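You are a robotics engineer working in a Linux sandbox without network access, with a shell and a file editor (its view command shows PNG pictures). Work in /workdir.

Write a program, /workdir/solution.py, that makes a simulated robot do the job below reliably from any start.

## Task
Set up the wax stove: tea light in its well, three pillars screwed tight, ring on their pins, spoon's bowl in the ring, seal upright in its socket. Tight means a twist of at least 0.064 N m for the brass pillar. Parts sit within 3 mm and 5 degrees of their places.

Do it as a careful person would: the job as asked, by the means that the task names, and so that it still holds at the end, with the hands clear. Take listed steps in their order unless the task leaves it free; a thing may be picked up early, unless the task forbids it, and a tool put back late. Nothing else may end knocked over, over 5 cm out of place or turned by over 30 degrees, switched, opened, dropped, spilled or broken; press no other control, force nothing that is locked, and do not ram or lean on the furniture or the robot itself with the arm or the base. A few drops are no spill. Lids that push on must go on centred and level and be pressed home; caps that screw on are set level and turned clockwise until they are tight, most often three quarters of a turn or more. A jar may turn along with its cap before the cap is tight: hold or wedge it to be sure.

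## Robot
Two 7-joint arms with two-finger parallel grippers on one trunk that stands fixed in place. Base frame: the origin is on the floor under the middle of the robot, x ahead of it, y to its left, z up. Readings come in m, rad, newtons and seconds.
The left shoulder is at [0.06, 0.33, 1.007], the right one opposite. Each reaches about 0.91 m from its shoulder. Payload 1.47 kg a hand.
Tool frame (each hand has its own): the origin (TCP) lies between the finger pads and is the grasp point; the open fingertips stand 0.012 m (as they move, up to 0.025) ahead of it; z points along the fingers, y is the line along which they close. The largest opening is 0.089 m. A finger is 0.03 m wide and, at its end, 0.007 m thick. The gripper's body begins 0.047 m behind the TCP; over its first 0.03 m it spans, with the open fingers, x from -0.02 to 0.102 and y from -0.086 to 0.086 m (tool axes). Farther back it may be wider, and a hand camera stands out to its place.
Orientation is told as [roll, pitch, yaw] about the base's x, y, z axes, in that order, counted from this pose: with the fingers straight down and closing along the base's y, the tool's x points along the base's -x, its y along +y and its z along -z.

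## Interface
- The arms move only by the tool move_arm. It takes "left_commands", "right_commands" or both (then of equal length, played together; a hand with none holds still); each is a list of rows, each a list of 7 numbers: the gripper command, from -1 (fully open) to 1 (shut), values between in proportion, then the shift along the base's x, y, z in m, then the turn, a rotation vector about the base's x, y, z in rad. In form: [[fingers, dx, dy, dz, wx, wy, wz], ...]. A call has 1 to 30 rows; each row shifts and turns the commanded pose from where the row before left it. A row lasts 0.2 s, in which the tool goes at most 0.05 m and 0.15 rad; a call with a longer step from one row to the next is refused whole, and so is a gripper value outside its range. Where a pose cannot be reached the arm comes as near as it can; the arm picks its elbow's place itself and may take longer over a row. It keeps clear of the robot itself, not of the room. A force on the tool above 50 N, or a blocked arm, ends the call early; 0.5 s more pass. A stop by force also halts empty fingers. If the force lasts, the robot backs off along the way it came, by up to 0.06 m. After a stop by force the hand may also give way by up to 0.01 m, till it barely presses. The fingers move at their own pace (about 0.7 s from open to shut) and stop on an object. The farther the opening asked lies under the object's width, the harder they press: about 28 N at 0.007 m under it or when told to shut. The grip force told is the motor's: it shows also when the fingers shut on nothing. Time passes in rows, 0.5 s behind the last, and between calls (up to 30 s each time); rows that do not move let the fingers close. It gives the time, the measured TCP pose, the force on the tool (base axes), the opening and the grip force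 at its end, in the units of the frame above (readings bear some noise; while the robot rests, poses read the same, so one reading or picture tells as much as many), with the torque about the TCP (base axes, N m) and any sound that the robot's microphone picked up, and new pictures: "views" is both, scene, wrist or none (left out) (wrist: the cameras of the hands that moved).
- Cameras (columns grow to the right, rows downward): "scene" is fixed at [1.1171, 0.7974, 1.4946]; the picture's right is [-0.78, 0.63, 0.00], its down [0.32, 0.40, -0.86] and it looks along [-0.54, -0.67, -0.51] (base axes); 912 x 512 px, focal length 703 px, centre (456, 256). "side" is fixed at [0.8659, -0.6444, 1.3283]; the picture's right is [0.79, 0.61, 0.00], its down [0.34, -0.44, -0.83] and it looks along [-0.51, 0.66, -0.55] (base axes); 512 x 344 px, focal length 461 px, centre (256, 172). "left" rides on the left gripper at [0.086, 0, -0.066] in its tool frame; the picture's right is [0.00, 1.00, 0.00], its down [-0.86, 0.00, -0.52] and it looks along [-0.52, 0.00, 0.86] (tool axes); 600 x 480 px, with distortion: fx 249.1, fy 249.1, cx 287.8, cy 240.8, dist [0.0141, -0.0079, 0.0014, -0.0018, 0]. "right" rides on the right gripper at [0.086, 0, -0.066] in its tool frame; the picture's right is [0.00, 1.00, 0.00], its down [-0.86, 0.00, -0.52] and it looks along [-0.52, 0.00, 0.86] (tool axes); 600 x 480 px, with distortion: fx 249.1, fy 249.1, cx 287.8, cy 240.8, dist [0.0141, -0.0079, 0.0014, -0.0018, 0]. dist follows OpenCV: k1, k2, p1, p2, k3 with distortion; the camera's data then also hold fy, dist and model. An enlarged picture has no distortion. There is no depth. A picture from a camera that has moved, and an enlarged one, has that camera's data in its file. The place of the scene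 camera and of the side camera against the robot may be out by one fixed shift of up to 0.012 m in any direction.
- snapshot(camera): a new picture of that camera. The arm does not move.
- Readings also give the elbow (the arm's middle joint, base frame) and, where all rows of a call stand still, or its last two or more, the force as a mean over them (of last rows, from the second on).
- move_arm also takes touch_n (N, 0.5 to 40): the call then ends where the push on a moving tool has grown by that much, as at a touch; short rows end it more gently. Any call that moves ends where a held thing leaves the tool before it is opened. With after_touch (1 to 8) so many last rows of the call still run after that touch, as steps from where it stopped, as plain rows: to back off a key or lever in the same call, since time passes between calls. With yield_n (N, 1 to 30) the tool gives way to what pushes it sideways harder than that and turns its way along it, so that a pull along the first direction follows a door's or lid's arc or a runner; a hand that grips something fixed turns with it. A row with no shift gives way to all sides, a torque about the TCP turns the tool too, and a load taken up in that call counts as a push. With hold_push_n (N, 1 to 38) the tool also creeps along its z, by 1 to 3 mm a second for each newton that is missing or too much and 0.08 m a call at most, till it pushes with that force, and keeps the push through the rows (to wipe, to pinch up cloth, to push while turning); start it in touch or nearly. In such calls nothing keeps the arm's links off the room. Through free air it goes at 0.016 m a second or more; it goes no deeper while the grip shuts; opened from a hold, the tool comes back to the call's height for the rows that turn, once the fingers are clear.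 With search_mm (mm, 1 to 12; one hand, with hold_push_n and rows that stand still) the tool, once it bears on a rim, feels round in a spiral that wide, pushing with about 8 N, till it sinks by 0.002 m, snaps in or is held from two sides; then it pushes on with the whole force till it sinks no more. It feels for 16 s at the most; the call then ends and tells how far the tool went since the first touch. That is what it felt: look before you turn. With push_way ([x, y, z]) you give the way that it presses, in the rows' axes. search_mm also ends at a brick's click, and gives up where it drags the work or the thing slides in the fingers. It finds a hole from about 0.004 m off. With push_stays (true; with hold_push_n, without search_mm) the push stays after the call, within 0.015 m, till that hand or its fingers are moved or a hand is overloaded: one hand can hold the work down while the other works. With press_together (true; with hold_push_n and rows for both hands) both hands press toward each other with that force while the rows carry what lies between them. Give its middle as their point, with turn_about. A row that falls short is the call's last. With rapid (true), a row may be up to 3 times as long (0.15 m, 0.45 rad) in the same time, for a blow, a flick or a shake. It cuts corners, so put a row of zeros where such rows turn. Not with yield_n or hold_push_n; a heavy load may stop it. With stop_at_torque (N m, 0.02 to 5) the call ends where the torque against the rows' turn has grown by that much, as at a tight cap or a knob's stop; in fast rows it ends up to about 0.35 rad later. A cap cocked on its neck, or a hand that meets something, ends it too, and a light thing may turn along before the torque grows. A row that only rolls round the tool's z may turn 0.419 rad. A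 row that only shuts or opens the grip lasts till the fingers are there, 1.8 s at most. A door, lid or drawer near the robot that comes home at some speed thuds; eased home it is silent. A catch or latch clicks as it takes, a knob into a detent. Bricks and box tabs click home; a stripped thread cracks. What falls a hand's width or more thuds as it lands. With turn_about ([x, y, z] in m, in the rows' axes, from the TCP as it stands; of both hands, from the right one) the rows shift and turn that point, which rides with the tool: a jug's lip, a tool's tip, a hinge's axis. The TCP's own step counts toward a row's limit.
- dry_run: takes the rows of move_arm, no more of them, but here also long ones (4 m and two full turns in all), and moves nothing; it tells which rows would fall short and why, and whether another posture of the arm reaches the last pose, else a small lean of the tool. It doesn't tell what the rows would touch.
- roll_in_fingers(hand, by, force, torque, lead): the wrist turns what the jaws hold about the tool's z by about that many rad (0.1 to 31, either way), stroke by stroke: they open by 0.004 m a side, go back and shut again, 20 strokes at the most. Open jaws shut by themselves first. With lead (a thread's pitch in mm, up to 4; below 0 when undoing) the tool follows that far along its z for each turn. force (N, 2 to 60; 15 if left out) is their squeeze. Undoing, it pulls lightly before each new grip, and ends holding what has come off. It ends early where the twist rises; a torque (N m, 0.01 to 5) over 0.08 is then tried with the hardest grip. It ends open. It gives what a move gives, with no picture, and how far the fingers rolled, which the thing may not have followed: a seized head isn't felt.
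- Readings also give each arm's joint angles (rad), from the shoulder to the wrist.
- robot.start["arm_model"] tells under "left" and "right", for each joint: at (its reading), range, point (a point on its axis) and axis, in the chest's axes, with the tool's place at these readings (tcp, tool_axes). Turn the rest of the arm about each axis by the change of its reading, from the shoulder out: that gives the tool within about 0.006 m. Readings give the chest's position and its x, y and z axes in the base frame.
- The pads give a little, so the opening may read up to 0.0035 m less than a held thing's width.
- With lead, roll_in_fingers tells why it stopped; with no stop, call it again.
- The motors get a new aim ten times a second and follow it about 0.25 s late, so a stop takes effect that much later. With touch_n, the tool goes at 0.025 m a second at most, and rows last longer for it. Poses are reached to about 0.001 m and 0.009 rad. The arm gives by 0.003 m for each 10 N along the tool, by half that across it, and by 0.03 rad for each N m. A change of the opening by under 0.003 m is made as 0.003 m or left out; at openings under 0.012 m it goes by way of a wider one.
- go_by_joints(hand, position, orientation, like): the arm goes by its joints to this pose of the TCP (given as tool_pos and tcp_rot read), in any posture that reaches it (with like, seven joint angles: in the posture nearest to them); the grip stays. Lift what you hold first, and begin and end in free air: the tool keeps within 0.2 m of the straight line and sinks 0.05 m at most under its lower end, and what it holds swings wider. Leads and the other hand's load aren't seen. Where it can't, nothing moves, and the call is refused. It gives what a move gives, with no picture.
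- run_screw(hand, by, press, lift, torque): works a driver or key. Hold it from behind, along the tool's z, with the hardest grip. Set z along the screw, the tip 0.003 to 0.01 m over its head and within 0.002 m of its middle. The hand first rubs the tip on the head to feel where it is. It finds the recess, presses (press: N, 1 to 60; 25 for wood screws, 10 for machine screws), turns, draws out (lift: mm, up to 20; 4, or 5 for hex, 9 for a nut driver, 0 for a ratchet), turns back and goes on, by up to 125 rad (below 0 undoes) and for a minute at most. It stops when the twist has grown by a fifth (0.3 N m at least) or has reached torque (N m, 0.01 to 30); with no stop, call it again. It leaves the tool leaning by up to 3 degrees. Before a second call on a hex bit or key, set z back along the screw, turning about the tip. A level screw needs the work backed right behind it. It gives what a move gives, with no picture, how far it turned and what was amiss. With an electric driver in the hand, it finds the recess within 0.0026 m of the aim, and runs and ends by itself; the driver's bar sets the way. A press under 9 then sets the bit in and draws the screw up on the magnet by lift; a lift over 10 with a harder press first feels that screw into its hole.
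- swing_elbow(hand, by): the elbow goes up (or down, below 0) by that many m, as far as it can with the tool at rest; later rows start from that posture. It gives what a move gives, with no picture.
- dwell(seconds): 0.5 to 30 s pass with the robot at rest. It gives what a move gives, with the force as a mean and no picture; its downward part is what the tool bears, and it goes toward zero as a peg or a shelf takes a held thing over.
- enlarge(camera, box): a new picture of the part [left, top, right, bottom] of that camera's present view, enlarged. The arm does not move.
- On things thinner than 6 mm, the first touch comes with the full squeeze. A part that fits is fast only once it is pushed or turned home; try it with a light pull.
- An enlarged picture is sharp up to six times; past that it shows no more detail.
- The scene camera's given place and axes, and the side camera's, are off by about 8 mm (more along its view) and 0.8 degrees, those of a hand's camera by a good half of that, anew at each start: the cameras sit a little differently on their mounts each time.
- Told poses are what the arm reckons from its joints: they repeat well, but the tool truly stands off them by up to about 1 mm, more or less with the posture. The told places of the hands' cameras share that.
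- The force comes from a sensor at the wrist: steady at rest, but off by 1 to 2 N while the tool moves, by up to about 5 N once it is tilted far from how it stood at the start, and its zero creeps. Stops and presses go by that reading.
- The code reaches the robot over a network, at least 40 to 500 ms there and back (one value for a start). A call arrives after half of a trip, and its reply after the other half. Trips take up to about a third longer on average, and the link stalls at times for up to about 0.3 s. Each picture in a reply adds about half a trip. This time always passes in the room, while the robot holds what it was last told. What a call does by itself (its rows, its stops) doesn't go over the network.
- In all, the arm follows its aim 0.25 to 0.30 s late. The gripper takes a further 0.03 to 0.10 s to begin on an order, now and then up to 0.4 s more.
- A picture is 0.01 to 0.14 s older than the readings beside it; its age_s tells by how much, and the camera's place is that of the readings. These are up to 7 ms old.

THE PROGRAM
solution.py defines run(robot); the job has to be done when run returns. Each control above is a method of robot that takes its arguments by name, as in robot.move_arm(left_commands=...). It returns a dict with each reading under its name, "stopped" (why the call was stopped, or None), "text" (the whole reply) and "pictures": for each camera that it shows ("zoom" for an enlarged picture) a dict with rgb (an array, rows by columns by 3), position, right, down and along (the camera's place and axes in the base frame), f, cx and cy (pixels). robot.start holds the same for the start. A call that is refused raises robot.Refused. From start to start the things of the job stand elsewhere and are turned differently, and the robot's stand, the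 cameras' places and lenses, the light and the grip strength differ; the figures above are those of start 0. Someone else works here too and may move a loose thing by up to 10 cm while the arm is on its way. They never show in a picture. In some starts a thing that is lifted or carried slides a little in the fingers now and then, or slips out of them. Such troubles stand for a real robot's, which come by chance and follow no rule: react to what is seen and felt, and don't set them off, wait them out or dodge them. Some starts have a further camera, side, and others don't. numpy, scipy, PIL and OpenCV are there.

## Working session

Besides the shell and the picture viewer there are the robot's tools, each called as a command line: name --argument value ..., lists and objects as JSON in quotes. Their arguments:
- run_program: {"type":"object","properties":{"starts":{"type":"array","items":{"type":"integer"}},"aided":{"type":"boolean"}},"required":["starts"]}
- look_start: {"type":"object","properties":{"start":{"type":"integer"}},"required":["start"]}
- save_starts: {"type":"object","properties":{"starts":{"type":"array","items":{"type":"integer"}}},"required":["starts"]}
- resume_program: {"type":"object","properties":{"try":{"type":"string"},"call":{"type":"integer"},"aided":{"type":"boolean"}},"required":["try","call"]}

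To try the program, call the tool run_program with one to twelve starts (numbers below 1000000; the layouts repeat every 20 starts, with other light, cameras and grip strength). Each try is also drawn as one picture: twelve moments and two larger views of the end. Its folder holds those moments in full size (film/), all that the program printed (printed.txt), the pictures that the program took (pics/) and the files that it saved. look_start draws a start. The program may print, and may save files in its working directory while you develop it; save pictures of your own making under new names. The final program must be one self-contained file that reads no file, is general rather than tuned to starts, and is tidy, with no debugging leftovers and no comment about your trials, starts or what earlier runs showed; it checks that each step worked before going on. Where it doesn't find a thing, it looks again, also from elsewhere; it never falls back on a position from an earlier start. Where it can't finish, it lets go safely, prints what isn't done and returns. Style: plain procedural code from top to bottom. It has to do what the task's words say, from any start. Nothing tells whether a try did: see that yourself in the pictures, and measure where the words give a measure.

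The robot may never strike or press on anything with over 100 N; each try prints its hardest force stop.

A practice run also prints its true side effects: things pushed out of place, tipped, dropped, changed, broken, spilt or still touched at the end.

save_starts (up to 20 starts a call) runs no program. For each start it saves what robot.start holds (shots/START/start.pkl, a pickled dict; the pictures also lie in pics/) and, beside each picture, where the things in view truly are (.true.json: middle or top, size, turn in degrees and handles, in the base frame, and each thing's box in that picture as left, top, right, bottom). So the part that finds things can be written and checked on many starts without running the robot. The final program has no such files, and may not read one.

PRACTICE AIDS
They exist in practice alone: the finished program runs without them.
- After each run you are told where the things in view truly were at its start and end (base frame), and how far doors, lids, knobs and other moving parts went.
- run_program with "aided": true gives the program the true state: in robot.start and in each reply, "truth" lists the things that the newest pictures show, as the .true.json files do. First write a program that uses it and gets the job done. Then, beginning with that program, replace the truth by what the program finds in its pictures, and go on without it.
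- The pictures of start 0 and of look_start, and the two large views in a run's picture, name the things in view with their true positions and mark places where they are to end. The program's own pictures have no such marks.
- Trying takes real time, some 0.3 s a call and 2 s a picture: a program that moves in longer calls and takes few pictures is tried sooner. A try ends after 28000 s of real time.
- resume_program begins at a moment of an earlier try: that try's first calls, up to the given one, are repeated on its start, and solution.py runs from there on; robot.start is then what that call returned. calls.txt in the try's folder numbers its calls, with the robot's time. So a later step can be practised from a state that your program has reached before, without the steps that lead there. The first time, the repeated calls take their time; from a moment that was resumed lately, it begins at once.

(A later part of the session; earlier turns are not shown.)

run_program --starts '[140,141,142,143,144,145,146,147,148,149,150,151]' --aided true

```text
start 140: the program ran to its end; ended at 505 s after 305 calls; force stops 0; side effects: none; picture: runs/031_start140/film.png
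truly, at the start (base frame, m): marble stove base middle [0.606, -0.042, 0.776], turned 142.0 degrees; tea light middle [0.587, 0.295, 0.767], turned -77.0 degrees; brass ring middle [0.537, -0.264, 0.783], turned -82.0 degrees; melting spoon middle [0.465, -0.301, 0.784], turned -82.0 degrees; wax seal middle [0.578, -0.333, 0.809], turned 131.0 degrees; brass pillar middle [0.564, 0.24, 0.796], turned -93.0 degrees; brass pillar middle [0.56, 0.185, 0.796], turned -93.0 degrees; brass pillar middle [0.557, 0.13, 0.796], turned -93.0 degrees; spoon tray middle [0.514, -0.307, 0.772], turned -82.0 degrees; pillar tray middle [0.525, 0.187, 0.767], turned -93.0 degrees; brush cap middle [0.7, -0.357, 0.768], turned 10.0 degrees; lemon pencil middle [0.788, 0.164, 0.769], turned -119.0 degrees; yellow pencil middle [0.795, 0.159, 0.769], turned -119.0 degrees
truly, at the end (base frame, m): marble stove base middle [0.606, -0.042, 0.776], turned 142.0 degrees; tea light middle [0.557, -0.091, 0.779], turned -38.0 degrees; brass ring middle [0.537, -0.264, 0.783], turned -82.0 degrees; melting spoon middle [0.465, -0.301, 0.784], turned -82.0 degrees; wax seal middle [0.578, -0.333, 0.809], turned 131.0 degrees; brass pillar middle [0.564, 0.24, 0.796], turned -93.0 degrees; brass pillar middle [0.56, 0.185, 0.796], turned -93.0 degrees; brass pillar middle [0.557, 0.13, 0.796], turned -93.0 degrees; spoon tray middle [0.514, -0.307, 0.772], turned -82.0 degrees; chipboard gift tag middle [0.71, 0.585, 0.761], turned -82.0 degrees; pillar tray middle [0.525, 0.187, 0.767], turned -93.0 degrees
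truly, parts that move: heat tool switch slides from 0 (shut) to 12 (open) mm: 0 at the start, 0 to 0 on the way, 0 at the end
Setback the tea light is not where it was seen
ERR Unfinished('the tea light is nowhere to be seen')
Stopped: data. Not done: tea light, pillar, ring, spoon, seal

start 141: the program ran to its end; ended at 211 s after 133 calls; force stops 0; side effects: none; picture: runs/031_start141/film.png
truly, at the start (base frame, m): marble stove base middle [0.627, -0.05, 0.774], turned -47.0 degrees; tea light middle [0.541, 0.19, 0.768], turned 151.0 degrees; brass ring middle [0.669, -0.272, 0.783], turned -90.0 degrees; melting spoon middle [0.536, -0.35, 0.776], turned 136.0 degrees; wax seal middle [0.649, -0.358, 0.809], turned 141.0 degrees; brass pillar middle [0.694, 0.232, 0.796], turned -95.0 degrees; brass pillar middle [0.689, 0.177, 0.796], turned -95.0 degrees; brass pillar middle [0.685, 0.122, 0.796], turned -95.0 degrees; chipboard gift tag middle [0.81, 0.585, 0.761], turned -82.0 degrees; blank white card middle [0.84, 0.715, 0.76], its own corners [[0.767, 0.765, 0.76], [0.773, 0.657, 0.76], [0.913, 0.665, 0.76], [0.907, 0.772, 0.76]], 100% lying open
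truly, at the end (base frame, m): marble stove base middle [0.627, -0.05, 0.774], turned -47.0 degrees; tea light middle [0.556, -0.075, 0.779], turned 133.0 degrees; brass ring middle [0.669, -0.272, 0.783], turned -90.0 degrees; melting spoon middle [0.536, -0.35, 0.776], turned 136.0 degrees; wax seal middle [0.649, -0.358, 0.809], turned 141.0 degrees; brass pillar middle [0.694, 0.232, 0.796], turned -95.0 degrees; brass pillar middle [0.689, 0.177, 0.796], turned -95.0 degrees; brass pillar middle [0.685, 0.122, 0.796], turned -95.0 degrees; spoon tray middle [0.642, -0.312, 0.772], turned -90.0 degrees; water brush middle [0.862, -0.128, 0.769], turned -89.0 degrees; pillar tray middle [0.655, 0.18, 0.767], turned -95.0 degrees; brush cap middle [0.8, -0.357, 0.768], turned 10.0 degrees; lemon pencil middle [0.888, 0.164, 0.769], turned -119.0 degrees; yellow pencil middle [0.895, 0.159, 0.769], turned -119.0 degrees; orange pencil middle [0.902, 0.155, 0.769], turned -119.0 degrees; craft mat middle [0.988, -0.063, 0.761], turned -90.0 degrees
Stopped: data. Not done: tea light, pillar, ring, spoon, seal

start 142: the program ran to its end; ended at 228 s after 145 calls; force stops 0; side effects: none; picture: runs/031_start142/film.png
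truly, at the start (base frame, m): marble stove base middle [0.46, 0.138, 0.774], turned 12.0 degrees; tea light middle [0.447, 0.309, 0.775], turned 156.0 degrees; brass ring middle [0.533, -0.048, 0.783], turned -93.0 degrees; melting spoon middle [0.425, -0.079, 0.783], turned 85.0 degrees; wax seal middle [0.562, -0.229, 0.801], turned 176.0 degrees; brass pillar middle [0.533, 0.41, 0.796], turned -104.0 degrees; brass pillar middle [0.52, 0.357, 0.796], turned -104.0 degrees; brass pillar middle [0.506, 0.304, 0.796], turned -104.0 degrees; pillar tray middle [0.486, 0.365, 0.767], turned -104.0 degrees; spoon tray middle [0.502, -0.087, 0.772], turned -93.0 degrees; lemon pencil middle [0.738, 0.314, 0.769], turned -119.0 degrees; yellow pencil middle [0.745, 0.31, 0.769], turned -119.0 degrees; orange pencil middle [0.752, 0.305, 0.769], turned -119.0 degrees; scarlet pencil middle [0.759, 0.301, 0.769], turned -119.0 degrees; cherry pencil middle [0.767, 0.297, 0.769], turned -119.0 degrees; magenta pencil middle [0.774, 0.293, 0.769], turned -119.0 degrees
truly, at the end (base frame, m): marble stove base middle [0.46, 0.138, 0.774], turned 12.0 degrees; tea light middle [0.515, 0.251, 0.776], turned 127.0 degrees; brass ring middle [0.533, -0.048, 0.783], turned -93.0 degrees; melting spoon middle [0.425, -0.079, 0.783], turned 85.0 degrees; wax seal middle [0.562, -0.229, 0.801], turned 176.0 degrees; brass pillar middle [0.533, 0.41, 0.796], turned -104.0 degrees; brass pillar middle [0.52, 0.357, 0.796], turned -104.0 degrees; brass pillar middle [0.506, 0.304, 0.796], turned -104.0 degrees; lemon pencil middle [0.738, 0.314, 0.769], turned -119.0 degrees; yellow pencil middle [0.745, 0.31, 0.769], turned -119.0 degrees; orange pencil middle [0.752, 0.305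, 0.769], turned -119.0 degrees; scarlet pencil middle [0.759, 0.301, 0.769], turned -119.0 degrees; cherry pencil middle [0.767, 0.297, 0.769], turned -119.0 degrees; magenta pencil middle [0.774, 0.293, 0.769], turned -119.0 degrees; crimson pencil middle [0.781, 0.29, 0.769], turned -119.0 degrees; pillar tray middle [0.486, 0.365, 0.767], turned -104.0 degrees
Setback the fingers met something beside the tea light
Stopped: data. Not done: tea light, pillar, ring, spoon, seal

start 143: the program ran to its end; ended at 149 s after 91 calls; force stops 0; side effects: none; picture: runs/031_start143/film.png
truly, at the start (base frame, m): marble stove base middle [0.536, 0.131, 0.774], turned -161.0 degrees; tea light middle [0.526, 0.347, 0.775], turned 62.0 degrees; brass ring middle [0.551, -0.064, 0.783], turned -99.0 degrees; melting spoon middle [0.417, -0.15, 0.773], turned 175.0 degrees; wax seal middle [0.574, -0.239, 0.801], turned -153.0 degrees; brass pillar middle [0.555, 0.439, 0.796], turned -75.0 degrees; brass pillar middle [0.569, 0.386, 0.796], turned -75.0 degrees; brass pillar middle [0.584, 0.333, 0.796], turned -75.0 degrees; spoon tray middle [0.517, -0.099, 0.772], turned -99.0 degrees; pillar tray middle [0.536, 0.377, 0.767], turned -75.0 degrees
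truly, at the end (base frame, m): marble stove base middle [0.536, 0.131, 0.774], turned -161.0 degrees; tea light middle [0.537, 0.061, 0.778], turned 68.0 degrees; brass ring middle [0.551, -0.064, 0.783], turned -99.0 degrees; melting spoon middle [0.417, -0.15, 0.773], turned 175.0 degrees; wax seal middle [0.574, -0.239, 0.801], turned -153.0 degrees; brass pillar middle [0.555, 0.439, 0.796], turned -75.0 degrees; brass pillar middle [0.569, 0.386, 0.796], turned -75.0 degrees; brass pillar middle [0.584, 0.333, 0.796], turned -75.0 degrees; water brush middle [0.762, 0.023, 0.769], turned -89.0 degrees; spoon tray middle [0.517, -0.099, 0.772], turned -99.0 degrees; brush cap middle [0.7, -0.207, 0.768], turned 10.0 degrees; craft mat middle [0.889, 0.088, 0.761], turned -90.0 degrees; birthday card middle [0.9, 0.035, 0.763], its own corners [[0.781, 0.084, 0.763], [0.807, -0.054, 0.763], [1.019, -0.014, 0.763], [0.993, 0.123, 0.763]], 100% lying open; scrap paper middle [0.841, -0.142, 0.763], its own corners [[0.74, -0.062, 0.763], [0.727, -0.202, 0.763], [0.943, -0.221, 0.763], [0.955, -0.082, 0.763]], 100% lying open; orange pencil middle [0.802, 0.305, 0.769], turned -119.0 degrees; scarlet pencil middle [0.809, 0.301, 0.769], turned -119.0 degrees
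Stopped: data. Not done: tea light, pillar, ring, spoon, seal

start 144: the program ran to its end; ended at 257 s after 163 calls; force stops 0; side effects: none; picture: runs/031_start144/film.png
truly, at the start (base frame, m): marble stove base middle [0.609, 0.052, 0.774], turned -95.0 degrees; tea light middle [0.553, 0.387, 0.775], turned 42.0 degrees; brass ring middle [0.608, -0.144, 0.783], turned -92.0 degrees; melting spoon middle [0.494, -0.11, 0.767], turned -100.0 degrees; wax seal middle [0.558, -0.287, 0.801], turned 68.0 degrees; brass pillar middle [0.627, 0.369, 0.796], turned -108.0 degrees; brass pillar middle [0.61, 0.317, 0.796], turned -108.0 degrees; brass pillar middle [0.593, 0.265, 0.796], turned -108.0 degrees; spoon tray middle [0.578, -0.183, 0.772], turned -92.0 degrees; pillar tray middle [0.577, 0.328, 0.767], turned -108.0 degrees; brush cap middle [0.75, -0.257, 0.768], turned 10.0 degrees
truly, at the end (base frame, m): marble stove base middle [0.609, 0.052, 0.774], turned -95.0 degrees; tea light middle [0.725, 0.102, 0.77], turned 132.0 degrees; brass ring middle [0.608, -0.144, 0.783], turned -92.0 degrees; melting spoon middle [0.494, -0.11, 0.767], turned -100.0 degrees; wax seal middle [0.558, -0.287, 0.801], turned 68.0 degrees; brass pillar middle [0.627, 0.369, 0.796], turned -108.0 degrees; brass pillar middle [0.61, 0.317, 0.796], turned -108.0 degrees; brass pillar middle [0.593, 0.265, 0.796], turned -108.0 degrees; water brush middle [0.812, -0.028, 0.769], turned -89.0 degrees; scarlet pencil middle [0.859, 0.251, 0.769], turned -119.0 degrees; orange pencil middle [0.852, 0.255, 0.769], turned -119.0 degrees; cherry pencil middle [0.867, 0.247, 0.769], turned -119.0 degrees; yellow pencil middle [0.845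, 0.259, 0.769], turned -119.0 degrees; magenta pencil middle [0.874, 0.243, 0.769], turned -119.0 degrees; lemon pencil middle [0.838, 0.264, 0.769], turned -119.0 degrees; crimson pencil middle [0.881, 0.24, 0.769], turned -119.0 degrees
Stopped: data. Not done: tea light, pillar, ring, spoon, seal

start 145: the program ran to its end; ended at 188 s after 132 calls; force stops 0; side effects: none; picture: runs/031_start145/film.png
truly, at the start (base frame, m): marble stove base middle [0.576, 0.025, 0.774], turned -15.0 degrees; tea light middle [0.689, 0.284, 0.768], turned 172.0 degrees; brass ring middle [0.583, -0.155, 0.783], turned -80.0 degrees; melting spoon middle [0.529, -0.331, 0.776], turned -89.0 degrees; wax seal middle [0.6, -0.344, 0.801], turned -151.0 degrees; brass pillar middle [0.599, 0.289, 0.796], turned -82.0 degrees; brass pillar middle [0.607, 0.235, 0.796], turned -82.0 degrees; brass pillar middle [0.614, 0.18, 0.796], turned -82.0 degrees; pillar tray middle [0.572, 0.23, 0.767], turned -82.0 degrees; spoon tray middle [0.563, -0.199, 0.772], turned -80.0 degrees
truly, at the end (base frame, m): marble stove base middle [0.576, 0.025, 0.774], turned -15.0 degrees; tea light middle [0.576, 0.12, 0.767], turned 174.0 degrees; brass ring middle [0.583, -0.155, 0.783], turned -80.0 degrees; melting spoon middle [0.529, -0.331, 0.776], turned -89.0 degrees; wax seal middle [0.6, -0.344, 0.801], turned -151.0 degrees; brass pillar middle [0.599, 0.289, 0.796], turned -82.0 degrees; brass pillar middle [0.607, 0.235, 0.796], turned -82.0 degrees; brass pillar middle [0.614, 0.18, 0.796], turned -82.0 degrees; pillar tray middle [0.572, 0.23, 0.767], turned -82.0 degrees; lemon pencil middle [0.838, 0.214, 0.769], turned -119.0 degrees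; yellow pencil middle [0.845, 0.21, 0.769], turned -119.0 degrees; orange pencil middle [0.852, 0.205, 0.769], turned -119.0 degrees; scarlet pencil middle [0.859, 0.201, 0.769], turned -119.0 degrees; cherry pencil middle [0.867, 0.197, 0.769], turned -119.0 degrees; magenta pencil middle [0.874, 0.193, 0.769], turned -119.0 degrees; crimson pencil middle [0.881, 0.19, 0.769], turned -119.0 degrees
Stopped: data. Not done: tea light, pillar, ring, spoon, seal

start 146: the program ran to its end; ended at 752 s after 374 calls; force stops 0; side effects: none; picture: runs/031_start146/film.png
truly, at the start (base frame, m): marble stove base middle [0.543, 0.142, 0.776], turned -8.0 degrees; tea light middle [0.468, 0.358, 0.775], turned 26.0 degrees; brass ring middle [0.519, -0.06, 0.783], turned -84.0 degrees; melting spoon middle [0.435, -0.182, 0.776], turned -18.0 degrees; wax seal middle [0.456, -0.104, 0.809], turned -73.0 degrees; brass pillar middle [0.503, 0.399, 0.796], turned -76.0 degrees; brass pillar middle [0.517, 0.346, 0.796], turned -76.0 degrees; brass pillar middle [0.53, 0.292, 0.796], turned -76.0 degrees; spoon tray middle [0.495, -0.103, 0.772], turned -84.0 degrees; pillar tray middle [0.483, 0.337, 0.767], turned -76.0 degrees; brush cap middle [0.65, -0.207, 0.768], turned 10.0 degrees; water brush middle [0.712, 0.022, 0.769], turned -126.0 degrees; mixing saucer middle [0.675, -0.34, 0.768], turned -90.0 degrees; scrap paper middle [0.791, -0.142, 0.763], its own corners [[0.69, -0.063, 0.763], [0.677, -0.202, 0.763], [0.892, -0.221, 0.763], [0.905, -0.082, 0.763]], 100% lying open
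truly, at the end (base frame, m): marble stove base middle [0.543, 0.142, 0.776], turned -8.0 degrees; tea light middle [0.516, 0.137, 0.794], turned 22.0 degrees; brass ring middle [0.519, -0.06, 0.783], turned -84.0 degrees; melting spoon middle [0.435, -0.182, 0.776], turned -18.0 degrees; wax seal middle [0.456, -0.104, 0.809], turned -73.0 degrees; brass pillar middle [0.503, 0.399, 0.796], turned -76.0 degrees; brass pillar middle [0.517, 0.346, 0.796], turned -76.0 degrees; brass pillar middle [0.53, 0.292, 0.796], turned -76.0 degrees; paint rag middle [0.665, -0.635, 0.762], its own corners [[0.595, -0.573, 0.76], [0.594, -0.58, 0.762], [0.598, -0.579, 0.764], [0.601, -0.575, 0.765]], 27% lying open; sponge middle [0.66, -0.47, 0.776]; mixing saucer middle [0.675, -0.34, 0.768], turned -90.0 degrees; heat tool switch middle [0.91, -0.432, 0.81], slid to 0.0 (shut 0.0, open 0.012); heat tool middle [0.896, -0.429, 0.783], turned -10.0 degrees; pillar tray middle [0.483, 0.337, 0.767], turned -76.0 degrees; brush cap middle [0.65, -0.207, 0.768], turned 10.0 degrees
truly, parts that move: heat tool switch slides from 0 (shut) to 12 (open) mm: 0 at the start, 0 to 0 on the way, 0 at the end
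Setback the tea light is not where it was seen
Setback the tea light is not where it was seen
ERR Unfinished('the tea light is nowhere to be seen')
Stopped: data. Not done: tea light, pillar, ring, spoon, seal

start 147: the program ran to its end; ended at 243 s after 134 calls; force stops 0; side effects: stove light on the floor; picture: runs/031_start147/film.png
truly, at the start (base frame, m): marble stove base middle [0.585, 0.052, 0.774], turned 129.0 degrees; tea light middle [0.558, 0.371, 0.775], turned 144.0 degrees; brass ring middle [0.618, -0.145, 0.783], turned -90.0 degrees; melting spoon middle [0.491, -0.21, 0.767], turned 94.0 degrees; wax seal middle [0.689, -0.193, 0.801], turned 57.0 degrees; brass pillar middle [0.612, 0.366, 0.796], turned -88.0 degrees; brass pillar middle [0.615, 0.311, 0.796], turned -88.0 degrees; brass pillar middle [0.617, 0.256, 0.796], turned -88.0 degrees; pillar tray middle [0.58, 0.31, 0.767], turned -88.0 degrees; spoon tray middle [0.59, -0.185, 0.772], turned -90.0 degrees
truly, at the end (base frame, m): marble stove base middle [0.585, 0.052, 0.774], turned 129.0 degrees; tea light middle [-1.432, -0.377, 0.019], turned 168.0 degrees; brass ring middle [0.618, -0.145, 0.783], turned -90.0 degrees; melting spoon middle [0.491, -0.21, 0.767], turned 94.0 degrees; wax seal middle [0.689, -0.193, 0.801], turned 57.0 degrees; brass pillar middle [0.612, 0.366, 0.796], turned -88.0 degrees; brass pillar middle [0.615, 0.311, 0.796], turned -88.0 degrees; brass pillar middle [0.617, 0.256, 0.796], turned -88.0 degrees
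Stopped: data. Not done: tea light, pillar, ring, spoon, seal

start 148: the program ran to its end; ended at 257 s after 165 calls; force stops 0; side effects: none; picture: runs/031_start148/film.png
truly, at the start (base frame, m): marble stove base middle [0.633, 0.015, 0.776], turned 178.0 degrees; tea light middle [0.505, 0.237, 0.775], turned 157.0 degrees; brass ring middle [0.572, -0.162, 0.783], turned -91.0 degrees; melting spoon middle [0.57, -0.283, 0.779], turned -145.0 degrees; wax seal middle [0.419, -0.173, 0.801], turned 134.0 degrees; brass pillar middle [0.599, 0.319, 0.796], turned -91.0 degrees; brass pillar middle [0.598, 0.264, 0.796], turned -91.0 degrees; brass pillar middle [0.597, 0.209, 0.796], turned -91.0 degrees; spoon tray middle [0.543, -0.201, 0.772], turned -91.0 degrees; pillar tray middle [0.563, 0.265, 0.767], turned -91.0 degrees
truly, at the end (base frame, m): marble stove base middle [0.633, 0.015, 0.776], turned 178.0 degrees; tea light middle [0.586, -0.091, 0.767], turned -149.0 degrees; brass ring middle [0.572, -0.162, 0.783], turned -91.0 degrees; melting spoon middle [0.57, -0.283, 0.779], turned -145.0 degrees; wax seal middle [0.419, -0.173, 0.801], turned 134.0 degrees; brass pillar middle [0.599, 0.319, 0.796], turned -91.0 degrees; brass pillar middle [0.598, 0.264, 0.796], turned -91.0 degrees; brass pillar middle [0.596, 0.209, 0.796], turned -91.0 degrees; water brush middle [0.762, -0.028, 0.769], turned -119.0 degrees; spoon tray middle [0.543, -0.201, 0.772], turned -91.0 degrees; brush cap middle [0.7, -0.257, 0.768], turned 10.0 degrees; scrap paper middle [0.841, -0.192, 0.763], its own corners [[0.74, -0.113, 0.763], [0.727, -0.252, 0.763], [0.942, -0.271, 0.763], [0.955, -0.132, 0.763]], 100% lying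 open; birthday card middle [0.9, -0.015, 0.763], its own corners [[0.781, 0.033, 0.763], [0.807, -0.104, 0.763], [1.019, -0.064, 0.763], [0.993, 0.073, 0.763]], 100% lying open; craft mat middle [0.889, 0.037, 0.761], turned -90.0 degrees; mixing saucer middle [0.725, -0.39, 0.768], turned -90.0 degrees; water jar middle [0.977, -0.104, 0.788], turned -90.0 degrees
Stopped: data. Not done: tea light, pillar, ring, spoon, seal

start 149: the program ran to its end; ended at 233 s after 136 calls; force stops 0; side effects: none; picture: runs/031_start149/film.png
truly, at the start (base frame, m): marble stove base middle [0.613, -0.022, 0.776], turned -95.0 degrees; tea light middle [0.481, 0.248, 0.775], turned -55.0 degrees; brass ring middle [0.538, -0.198, 0.783], turned -86.0 degrees; melting spoon middle [0.464, -0.23, 0.784], turned -86.0 degrees; wax seal middle [0.634, -0.202, 0.801], turned -119.0 degrees; brass pillar middle [0.529, 0.315, 0.796], turned -64.0 degrees; brass pillar middle [0.553, 0.265, 0.796], turned -64.0 degrees; brass pillar middle [0.577, 0.216, 0.796], turned -64.0 degrees; spoon tray middle [0.513, -0.239, 0.772], turned -86.0 degrees; pillar tray middle [0.522, 0.25, 0.767], turned -64.0 degrees
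truly, at the end (base frame, m): marble stove base middle [0.613, -0.022, 0.776], turned -95.0 degrees; tea light middle [0.474, -0.045, 0.767], turned -137.0 degrees; brass ring middle [0.538, -0.198, 0.783], turned -86.0 degrees; melting spoon middle [0.464, -0.23, 0.784], turned -86.0 degrees; wax seal middle [0.634, -0.202, 0.801], turned -119.0 degrees; brass pillar middle [0.529, 0.315, 0.796], turned -64.0 degrees; brass pillar middle [0.553, 0.265, 0.796], turned -64.0 degrees; brass pillar middle [0.577, 0.216, 0.796], turned -64.0 degrees; spoon tray middle [0.513, -0.239, 0.772], turned -86.0 degrees; water brush middle [0.762, -0.078, 0.769], turned -128.0 degrees; brush cap middle [0.7, -0.307, 0.768], turned 10.0 degrees; scrap paper middle [0.841, -0.242, 0.763], its own corners [[0.74, -0.163, 0.763], [0.727, -0.302, 0.763], [0.942, -0.321, 0.763], [0.955, -0.182, 0.763]], 100% lying open; craft mat middle [0.888, -0.013, 0.761], turned -90.0 degrees; birthday card middle [0.9, -0.065, 0.763], its own corners [[0.781, -0.017, 0.763], [0.807, -0.154, 0.763], [1.019, -0.114, 0.763], [0.993, 0.023, 0.763]], 100% lying open; pillar tray middle [0.522, 0.25, 0.767], turned -64.0 degrees; lemon pencil middle [0.788, 0.214, 0.769], turned -119.0 degrees
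Stopped: data. Not done: tea light, pillar, ring, spoon, seal

start 150: the program ran to its end; ended at 221 s after 131 calls; force stops 0; side effects: none; picture: runs/031_start150/film.png
truly, at the start (base frame, m): marble stove base middle [0.481, 0.08, 0.774], turned -154.0 degrees; tea light middle [0.482, 0.38, 0.775], turned 52.0 degrees; brass ring middle [0.54, -0.076, 0.783], turned -89.0 degrees; melting spoon middle [0.464, -0.104, 0.784], turned -89.0 degrees; wax seal middle [0.478, -0.245, 0.801], turned 166.0 degrees; brass pillar middle [0.536, 0.4, 0.796], turned -96.0 degrees; brass pillar middle [0.53, 0.345, 0.796], turned -96.0 degrees; brass pillar middle [0.525, 0.29, 0.796], turned -96.0 degrees; spoon tray middle [0.512, -0.116, 0.772], turned -89.0 degrees; pillar tray middle [0.495, 0.349, 0.767], turned -96.0 degrees; brush cap middle [0.65, -0.207, 0.768], turned 10.0 degrees; mixing saucer middle [0.675, -0.34, 0.768], turned -90.0 degrees; lemon pencil middle [0.738, 0.314, 0.769], turned -119.0 degrees; yellow pencil middle [0.745, 0.309, 0.769], turned -119.0 degrees; water brush middle [0.712, 0.022, 0.769], turned -89.0 degrees; orange pencil middle [0.752, 0.305, 0.769], turned -119.0 degrees
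truly, at the end (base frame, m): marble stove base middle [0.481, 0.08, 0.774], turned -154.0 degrees; tea light middle [0.505, 0.018, 0.778], turned 134.0 degrees; brass ring middle [0.54, -0.076, 0.783], turned -89.0 degrees; melting spoon middle [0.464, -0.104, 0.784], turned -89.0 degrees; wax seal middle [0.478, -0.245, 0.801], turned 166.0 degrees; brass pillar middle [0.536, 0.4, 0.796], turned -96.0 degrees; brass pillar middle [0.53, 0.345, 0.796], turned -96.0 degrees; brass pillar middle [0.525, 0.29, 0.796], turned -96.0 degrees; water brush middle [0.712, 0.022, 0.769], turned -89.0 degrees; spoon tray middle [0.512, -0.116, 0.772], turned -89.0 degrees; brush cap middle [0.65, -0.207, 0.768], turned 10.0 degrees; scrap paper middle [0.791, -0.142, 0.763], its own corners [[0.69, -0.063, 0.763], [0.677, -0.202, 0.763], [0.892, -0.221, 0.763], [0.905, -0.082, 0.763]], 100% lying open; birthday card middle [0.85, 0.035, 0.763], its own corners [[0.731, 0.083, 0.763], [0.757, -0.054, 0.763], [0.969, -0.014, 0.763], [0.943, 0.123, 0.763]], 100% lying open; craft mat middle [0.839, 0.087, 0.761], turned -90.0 degrees; water jar middle [0.927, -0.054, 0.788], turned -90.0 degrees; mixing saucer middle [0.675, -0.34, 0.768], turned -90.0 degrees
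Stopped: data. Not done: tea light, pillar, ring, spoon, seal

start 151: the program ran to its end; ended at 289 s after 169 calls; force stops 0; side effects: none; picture: runs/031_start151/film.png
truly, at the start (base frame, m): marble stove base middle [0.622, -0.039, 0.774], turned -14.0 degrees; tea light middle [0.692, 0.125, 0.768], turned 39.0 degrees; brass ring middle [0.66, -0.192, 0.783], turned -89.0 degrees; melting spoon middle [0.608, -0.28, 0.78], turned 12.0 degrees; wax seal middle [0.637, -0.345, 0.801], turned -166.0 degrees; brass pillar middle [0.673, 0.331, 0.796], turned -88.0 degrees; brass pillar middle [0.675, 0.276, 0.796], turned -88.0 degrees; brass pillar middle [0.676, 0.221, 0.796], turned -88.0 degrees; pillar tray middle [0.64, 0.275, 0.767], turned -88.0 degrees; spoon tray middle [0.633, -0.233, 0.772], turned -89.0 degrees
truly, at the end (base frame, m): marble stove base middle [0.622, -0.039, 0.774], turned -14.0 degrees; tea light middle [0.613, -0.109, 0.768], turned 36.0 degrees; brass ring middle [0.66, -0.192, 0.783], turned -89.0 degrees; melting spoon middle [0.608, -0.28, 0.78], turned 12.0 degrees; wax seal middle [0.637, -0.345, 0.801], turned -166.0 degrees; brass pillar middle [0.673, 0.331, 0.796], turned -88.0 degrees; brass pillar middle [0.675, 0.276, 0.796], turned -88.0 degrees; brass pillar middle [0.676, 0.221, 0.796], turned -88.0 degrees; spoon tray middle [0.633, -0.233, 0.772], turned -89.0 degrees; water brush middle [0.862, -0.078, 0.769], turned -89.0 degrees; brush cap middle [0.8, -0.307, 0.768], turned 10.0 degrees; scrap paper middle [0.941, -0.242, 0.763], its own corners [[0.84, -0.163, 0.763], [0.827, -0.302, 0.763], [1.042, -0.321, 0.763], [1.055, -0.182, 0.763]], 100% lying open; birthday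 card middle [1.0, -0.065, 0.763], its own corners [[0.881, -0.017, 0.763], [0.907, -0.154, 0.763], [1.119, -0.114, 0.763], [1.093, 0.023, 0.763]], 100% lying open; craft mat middle [0.988, -0.013, 0.761], turned -90.0 degrees; mixing saucer middle [0.825, -0.44, 0.768], turned -90.0 degrees; water jar middle [1.077, -0.154, 0.788], turned -90.0 degrees
Stopped: data. Not done: tea light, pillar, ring, spoon, seal
```

```bash
cd /workdir && ls && ls dev src runs | head -120 && cat dev/build.sh && diff -rq src dev/src_v6; wc -l solution.py dev/solution_v6_clean.py
```

```text
dev
pics
runs
shots
solution.py
src
start0
dev:
b2.sh
b3.py
base.py
bench.py
bench2.py
build.sh
cal.py
cases.pkl
chk.py
drop.py
e1.py
e2.py
e3.py
ends.py
eng.py
geo1.pkl
geo1.py
geo2.py
geo3.py
geo4.py
geo5.py
geo6.py
geofit.py
hook.py
lg.sh
lib.py
m.png
m0.png
m1.png
m2.png
m3.png
mkcases.py
mont.py
res.py
solution_v6_clean.py
src_v1
src_v2
src_v3
src_v4
src_v5
src_v6
t1.py
t2.py
t3.py
t4.py
t5.py
t6.py
t7.py
tea.py
truth.py
unused.py
v1.py
vc.py
x1.py
x2.py
x3.py

runs:
002_start1
003_start0
004_start5
005_start3
006_start5
007_start5
008_start20
008_start21
008_start22
008_start23
008_start24
008_start26
008_start27
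008_start28
008_start29
008_start31
008_start33
008_start39
009_start20
009_start23
009_start24
009_start39
010_start40
010_start44
010_start46
010_start59
011_start41
011_start42
011_start43
011_start45
011_start47
011_start48
011_start49
011_start64
012_start45
014_start50
015_start51
015_start52
015_start53
015_start54
015_start55
015_start56
015_start57
015_start58
015_start61
015_start62
015_start65
015_start66
016_start100
016_start101
016_start102
016_start103
016_start104
016_start105
016_start106
016_start107
017_start102
018_start103
019_start102
020_start100
021_start100
#!/bin/bash
# build.sh [extra files]: dev build with hooks ; build.sh final : clean build
cd /workdir
if [ "$1" = final ]; then cat src/[a-y]_*.py > solution.py; else cat src/[a-y]_*.py dev/hook.py "$@" > solution.py; fi
python3 -m py_compile solution.py && wc -l solution.py; rm -rf __pycache__
  1626 solution.py
  1508 dev/solution_v6_clean.py
  3134 total
```

```bash
cd /workdir && dev/build.sh final && cmp solution.py dev/solution_v6_clean.py && echo same; wc -l src/*; cat src/a_head.py src/b_*.py
```

```text
1508 solution.py
same
  101 src/a_head.py
  179 src/b_parts.py
  202 src/c_arm.py
  203 src/d_cam.py
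  272 src/e_find.py
  180 src/f_plan.py
  371 src/g_steps.py
 1508 total
"""Sets up the wax stove: tea light, three pillars, ring, spoon and seal.

Poses are 4 x 4 matrices in the robot's base frame. Lengths are in metres, except
where a table of a part's shape is marked as millimetres.
"""
from contextlib import suppress
from itertools import product
from types import SimpleNamespace

import cv2
import numpy as np
from scipy.optimize import least_squares
from scipy.spatial import KDTree
from scipy.spatial.transform import Rotation

MM = 0.001
X, Y, Z = np.eye(3)
inv = np.linalg.inv
norm = np.linalg.norm


class Unfinished(Exception):
    """The job cannot go on; the text says why."""


class Setback(Exception):
    """A step did not work, and may be begun again; the text says what was seen or felt."""


# ---------------------------------------------------------------- geometry

def unit(v):
    return v / (norm(v, axis=-1, keepdims=True) + 1e-12)


def turn(v):
    return Rotation.from_rotvec(v).as_matrix()


def rotvec(R):
    return Rotation.from_matrix(R).as_rotvec()


def frame(place=(0, 0, 0), axes=np.eye(3)):
    T = np.eye(4)
    T[:3, :3], T[:3, 3] = axes, place
    return T


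def spin(angle):
    return frame(axes=turn(angle * Z))


def nudge(x):
    return frame(x[:3], turn(x[3:]))


def apply(T, points):
    return np.asarray(points) @ T[:3, :3].T + T[:3, 3]


def raised(T, by):
    return frame(by * Z) @ T


def heading(v):
    return np.arctan2(v[1], v[0])


def angle_between(a, b):
    return np.arctan2(norm(np.cross(a, b)), a @ b)


def swing(a, b):
    """The shortest rotation vector that takes direction a to direction b."""
    return unit(np.cross(a, b)) * angle_between(a, b)


def circle(count, span=2 * np.pi):
    return np.arange(count) * span / count


def polar(radius, angle, height=0.0):
    return np.array([radius * np.cos(angle), radius * np.sin(angle), height])


def lathe(profile, at=(0, 0, 0), count=48):
    """Points of a turned shape about z, from (radius, height) pairs in millimetres."""
    return np.array([polar(r, a, h) for r, h in profile for a in circle(count)]) * MM + at


def rod(profile, height, count=24):
    """Points of a turned shape about a line along x, from (radius, x) pairs in millimetres."""
    return lathe(profile, count=count)[:, [2, 0, 1]] + height * MM * Z


def block(xs, ys, zs):
    """Points of a box, from coordinates in millimetres."""
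    return np.array([[x, y, z] for x in xs for y in ys for z in zs]) * MM


# ---------------------------------------------------------------- the parts

THIRDS = np.radians([90, 210, 330])
WELL = np.array([-42 * MM, 0, 0])
SOCKET = np.array([58 * MM, 0, 0])
STUDS = [WELL + polar(29 * MM, a) for a in THIRDS]
CUP = np.array([-55, -48, 0]) * MM
HOOP = np.array([55, 35, 0]) * MM
SLAB_HEIGHT = 22 * MM
WELL_DEPTH = 5 * MM
SOCKET_DEPTH = 10 * MM
STUD_HEIGHT = 8 * MM
PILLAR_HEIGHT = 50.5 * MM
RING_HEIGHT = 7 * MM


def piece(points, channel=None, sign=0, kind="solid", lip=0):
    """A convex piece of a part, inside which sign * channel is higher than around it.

    Solid pieces together make the part's silhouette. A "face" is a flat mark on the
    part's top, a "bore" a hole of which the near edge shows, and a "top" a flat top
    of which the far edges show. A lip, so many millimetres wide, shows a second edge.
    """
    return SimpleNamespace(points=points, channel=channel, sign=sign, kind=kind, lip=lip * MM)


SHAPES = {
    "base": [piece(lathe([(21.24, 0)], WELL), "yellow", 1, "face"),
             piece(lathe([(14.63, 0)], SOCKET), "yellow", 1, "face"),
             piece(block((-100.1, 100.1), (-50.1, 50.1), (0,)), "marble", 1, "top")]
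    + [piece(lathe([(2.45, 0), (2.45, 6.76), (1.44, 8)], at, 24), "yellow", 1) for at in STUDS],
    "tea light": [piece(lathe([(19.1, 0), (19.1, 16)]), lip=1.2),
                  piece(lathe([(19.1, 16)]), kind="face", lip=1.2)],
    "pillar": [piece(lathe([(5.9, 0), (5.9, 50.5)]), "yellow", 1),
               piece(lathe([(2.55, 50.5), (2.55, 54), (1.4, 56.6)], count=24), "yellow", 1)],
    "ring": [piece(lathe([(38.9, 0), (38.9, 7)], count=96), "yellow", 1),
             piece(lathe([(16.65, 7)]), "yellow", -1, "bore")]
    + [piece(lathe([(2.96, 7)], polar(29 * MM, a), 24), "light", -1, "face") for a in THIRDS],
    "spoon": [piece(lathe([(20.93, 0), (20.93, 1.7)]), "red", 1),
              piece(lathe([(14.97, 1.7)]), "red", 1, "face"),
              piece(block((19, 48), (-3.57, 3.57), (0.4, 1.6)), "red", 1),
              piece(rod([(4.44, 46.3), (5.85, 51.1), (6.24, 101.1), (2.86, 106)], 3.1), "brown", 1),
              piece(lathe([(15.8 * np.cos(a), 1.7 - 14.8 * np.sin(a))
                           for a in np.linspace(0.1, 1.5, 7)], count=24), "red", 1)],
    "seal": [piece(lathe([(12.3, 0), (12.3, 11.2), (7, 14)]), "yellow", 1),
             piece(lathe([(6.6, 14), (6.6, 21)], count=24), "yellow", 1),
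             piece(lathe([(7.1, 21), (7.7, 26), (7.7, 28), (6.05, 33)], count=24), "brown", 1),
             piece(lathe([(6.05, 33), (6.5, 40), (7.9, 48)], count=24), "brown", 1),
             piece(lathe([(7.9, 48), (10.3, 56), (11.85, 62), (11.85, 68), (11.7, 74),
                          (8.7, 79), (4, 83.6)], count=32), "brown", 1)],
    "tray": [piece(block((-90, 90), (-80, 80), [16]), kind="face"),
             piece(block((-86, 86), (-76, 76), [16]), kind="face")],
}


def mark(channel, contrast, inside, outside, flanks=False):
    """Pairs of points on and beside a part, between which a channel differs by about so much."""
    return SimpleNamespace(channel=channel, contrast=contrast, inside=inside, outside=outside, flanks=flanks)


def flank_mark(channel, contrast, inside, outside, heights):
    """A mark on a turned part, which lies on its two flanks from wherever it is seen."""
    return mark(channel, contrast, *(block((-r, r), [0], heights) for r in (inside, outside)), flanks=True)


def round_mark(channel, contrast, inside, outside, heights, at=(0, 0, 0), count=8):
    return mark(channel, contrast, *(lathe([(r, h) for h in heights], at, count)
                                     for r in (inside, outside)))


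def border(x, y, z):
    """Points along the four sides of a level rectangle, from its half sizes in millimetres."""
    return np.vstack([block((-x, x), (-30, 0, 30), (z,)), block((-70, -25, 25, 70), (-y, y), (z,))])


# The first mark of each part is a round one; the search begins with that alone.
MARKS = {
    "base": [round_mark("marble", -0.3, 7, 23, [0], SOCKET),
             mark("marble", 0.25, border(92, 42, 0), border(112, 62, -10)),
             round_mark("marble", -0.3, 18, 30, [0], WELL)],
    "tea light": [round_mark("marble", 0.3, 14, 26, [16]),
                  round_mark("marble", 0.3, 6, 23, [16], count=12)],
    "pillar": [round_mark("yellow", 0.35, 0, 11, [25]),
               flank_mark("yellow", 0.35, 2, 10, range(3, 50, 9)),
               mark("yellow", 0.35, block([0], [0], (1, 51)), block([0], [0], (-15, 67)))],
    "ring": [round_mark("yellow", 0.35, 34, 46, [7]),
             round_mark("yellow", 0.35, 22, 11, [7]),
             mark("light", -0.4, *(np.array([polar(r, a, 7) for a in THIRDS]) * MM for r in (29, 22)))],
    "spoon": [round_mark("red", 0.25, 15, 27, [1]),
              mark("brown", 0.25, block((56, 70, 84, 98), (0, 0), (3,)),
                   block((56, 70, 84, 98), (-12, 12), (3,))),
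              mark("red", 0.25, block((28, 40), (0, 0), (1,)), block((28, 40), (-10, 10), (1,)))],
    "seal": [round_mark("yellow", 0.35, 8, 19, [8]),
             flank_mark("brown", 0.25, 2, 13, (26, 33, 40, 47)),
             flank_mark("brown", 0.25, 6, 17, (56, 63, 70, 77))],
    "tray": [round_mark("red", 0.1, 0, 12, [16], (-88 * MM, -78 * MM, 0)),
             mark("red", 0.1, border(88, 78, 16), border(100, 90, 10)),
             mark("red", 0.1, border(88, 78, 16), border(74, 64, 10))],
    "fittings": [round_mark("red", 0.1, 19.5, 32, [26], CUP, 12),
                 round_mark("light", 0.3, 19.5, 10, [26], CUP, 12),
                 round_mark("red", 0.1, 15.8, 27, [14], HOOP, 12),
                 mark("red", 0.1, block((-18, -18), (-55, -41), [26]), block((-26, -8), (-55, -41), [26]))],
}


def tipped(angles, count):
    return [turn(a * Z) @ turn(b * Y) for a in circle(count) for b in angles]


STANDING = [np.eye(3)]
LYING = tipped(np.radians([60, 75, 90, 105]), 48)
ATTITUDES = {
    "base": [turn(a * Z) for a in circle(120)],
    "tea light": STANDING,
    "pillar": STANDING + LYING,
    "ring": [R @ turn(a * Z) for R in STANDING + tipped([0.4], 8) for a in circle(24, 2 * np.pi / 3)],
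    "spoon": tipped((-0.3, -0.1, 0.1, 0.3), 72),
    "seal": STANDING + LYING,
    "tray": [turn(a * Z) for a in circle(180)],
}


def disc(radius, height):
    return lathe([(r, height) for r in np.linspace(0, radius, 5)], count=32)


def upstand(radius, heights, at=(0, 0, 0), count=12):
    return lathe([(radius, h) for h in heights], at, count)


# Points all over each thing, for keeping the hand clear of it.
BODIES = {
    "slab": block(np.arange(-100, 101, 2.5), np.arange(-50, 51, 2.5), [0]),
    "studs": np.vstack([upstand(2.5, (4, 8), at) for at in STUDS]),
    "peg": upstand(2.5, (4, 8)),
    "tea light": np.vstack([disc(19.1, 16), upstand(19.1, (0, 8), count=32)]),
    "pillar": np.vstack([upstand(6, np.arange(0, 51, 5)), upstand(2, [56.6])]),
    "ring": lathe(product((17, 24, 31, 39), (0, 7))),
    "spoon": np.vstack([disc(21, 1.7), disc(8, -13), block(range(21, 47, 4), (-3.6, 3.6), [1.6]),
                        rod([(6, x) for x in range(46, 107, 4)], 3.1, 8)]),
    "seal": np.vstack([part.points for part in SHAPES["seal"]]),
    "tray floor": block(np.arange(-85, 86, 2.5), np.arange(-75, 76, 2.5), [8]),
    "tray": np.vstack([block((-90, -86, 86, 90), range(-80, 81, 4), (10, 16)),
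                       block(range(-90, 91, 4), (-80, -76, 76, 80), (10, 16))]),
    "fittings": np.vstack([lathe(product((17, 22), (14, 20, 26)), CUP, 32),
                           lathe(product((13.5, 18), [14]), HOOP, 32),
                           block((-21, -15), range(-58, -37, 4), (14, 20, 26)),
                           block((-66.5, -61.5, -18.5, -13.5), range(-2, 59, 4), (14, 20))]),
}


def hold(point, width, leans, beyonds, along=None, aside=0, cost=0, drop=0):
    """A way to take a part, in millimetres: the fingers close on a point with their tips beyond it.

    They close from any side, or across the axis `along`. The tool leans about the line
    along which they close, and has the point by `aside` toward the lower edge of its fingers.
    Where the fingertips come to rest before the part does, it is let go by `drop` too high.
    """
    return SimpleNamespace(point=np.array(point) * MM, width=width * MM, along=along, cost=cost,
                           leans=sorted({s * a for a in leans for s in (-1, 1)}),
                           beyonds=np.array(beyonds) * MM, aside=aside * MM, drop=drop * MM)


SCREW_HOLD = 45 * MM
HOLDS = {
    "tea light": [hold(12 * Z, 38, (0, 0.25), (5, 2), aside=7)],
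    "pillar": [hold(45 * Z, 11.8, [0], [24.9]), hold(45 * Z, 11.8, [0], [24.9], aside=10, cost=4),
               hold(40 * Z, 11.8, (0.3, 0.6), [12], cost=3)],
    "ring": [hold(3.5 * Z, 77.6, [0], [6]), hold(3.5 * Z, 77.6, (0, 0.2), [2.5], cost=6)],
    "spoon": [hold((x, 0, 3.1), 12, (0, 0.25, 0.5), (7, 4, 2.5), X, cost=(x - 64) / 25)
              for x in (64, 78, 92, 104)]
    + [hold(0.85 * Z, 41.8, [0], [4], aside=5, cost=8, drop=3.2)],
    "seal": [hold(67 * Z, 23.7, (0, 0.3, 0.6), [14])],
}
HOLDS_LYING = {
    "pillar": [hold(h * Z, 11.8, (0.45, 0.6, 0.8, 1.0), (3, 1.5), Z, 11, (40 - h) / 10) for h in (40, 28, 16)],
    "seal": [hold(66 * Z, 23.7, (0.45, 0.6, 0.8, 1.0), (7, 4), Z, 8),
             hold(35 * Z, 13, (0.45, 0.6, 0.8, 1.0), (4, 2), Z, 11, cost=2)],
}
```

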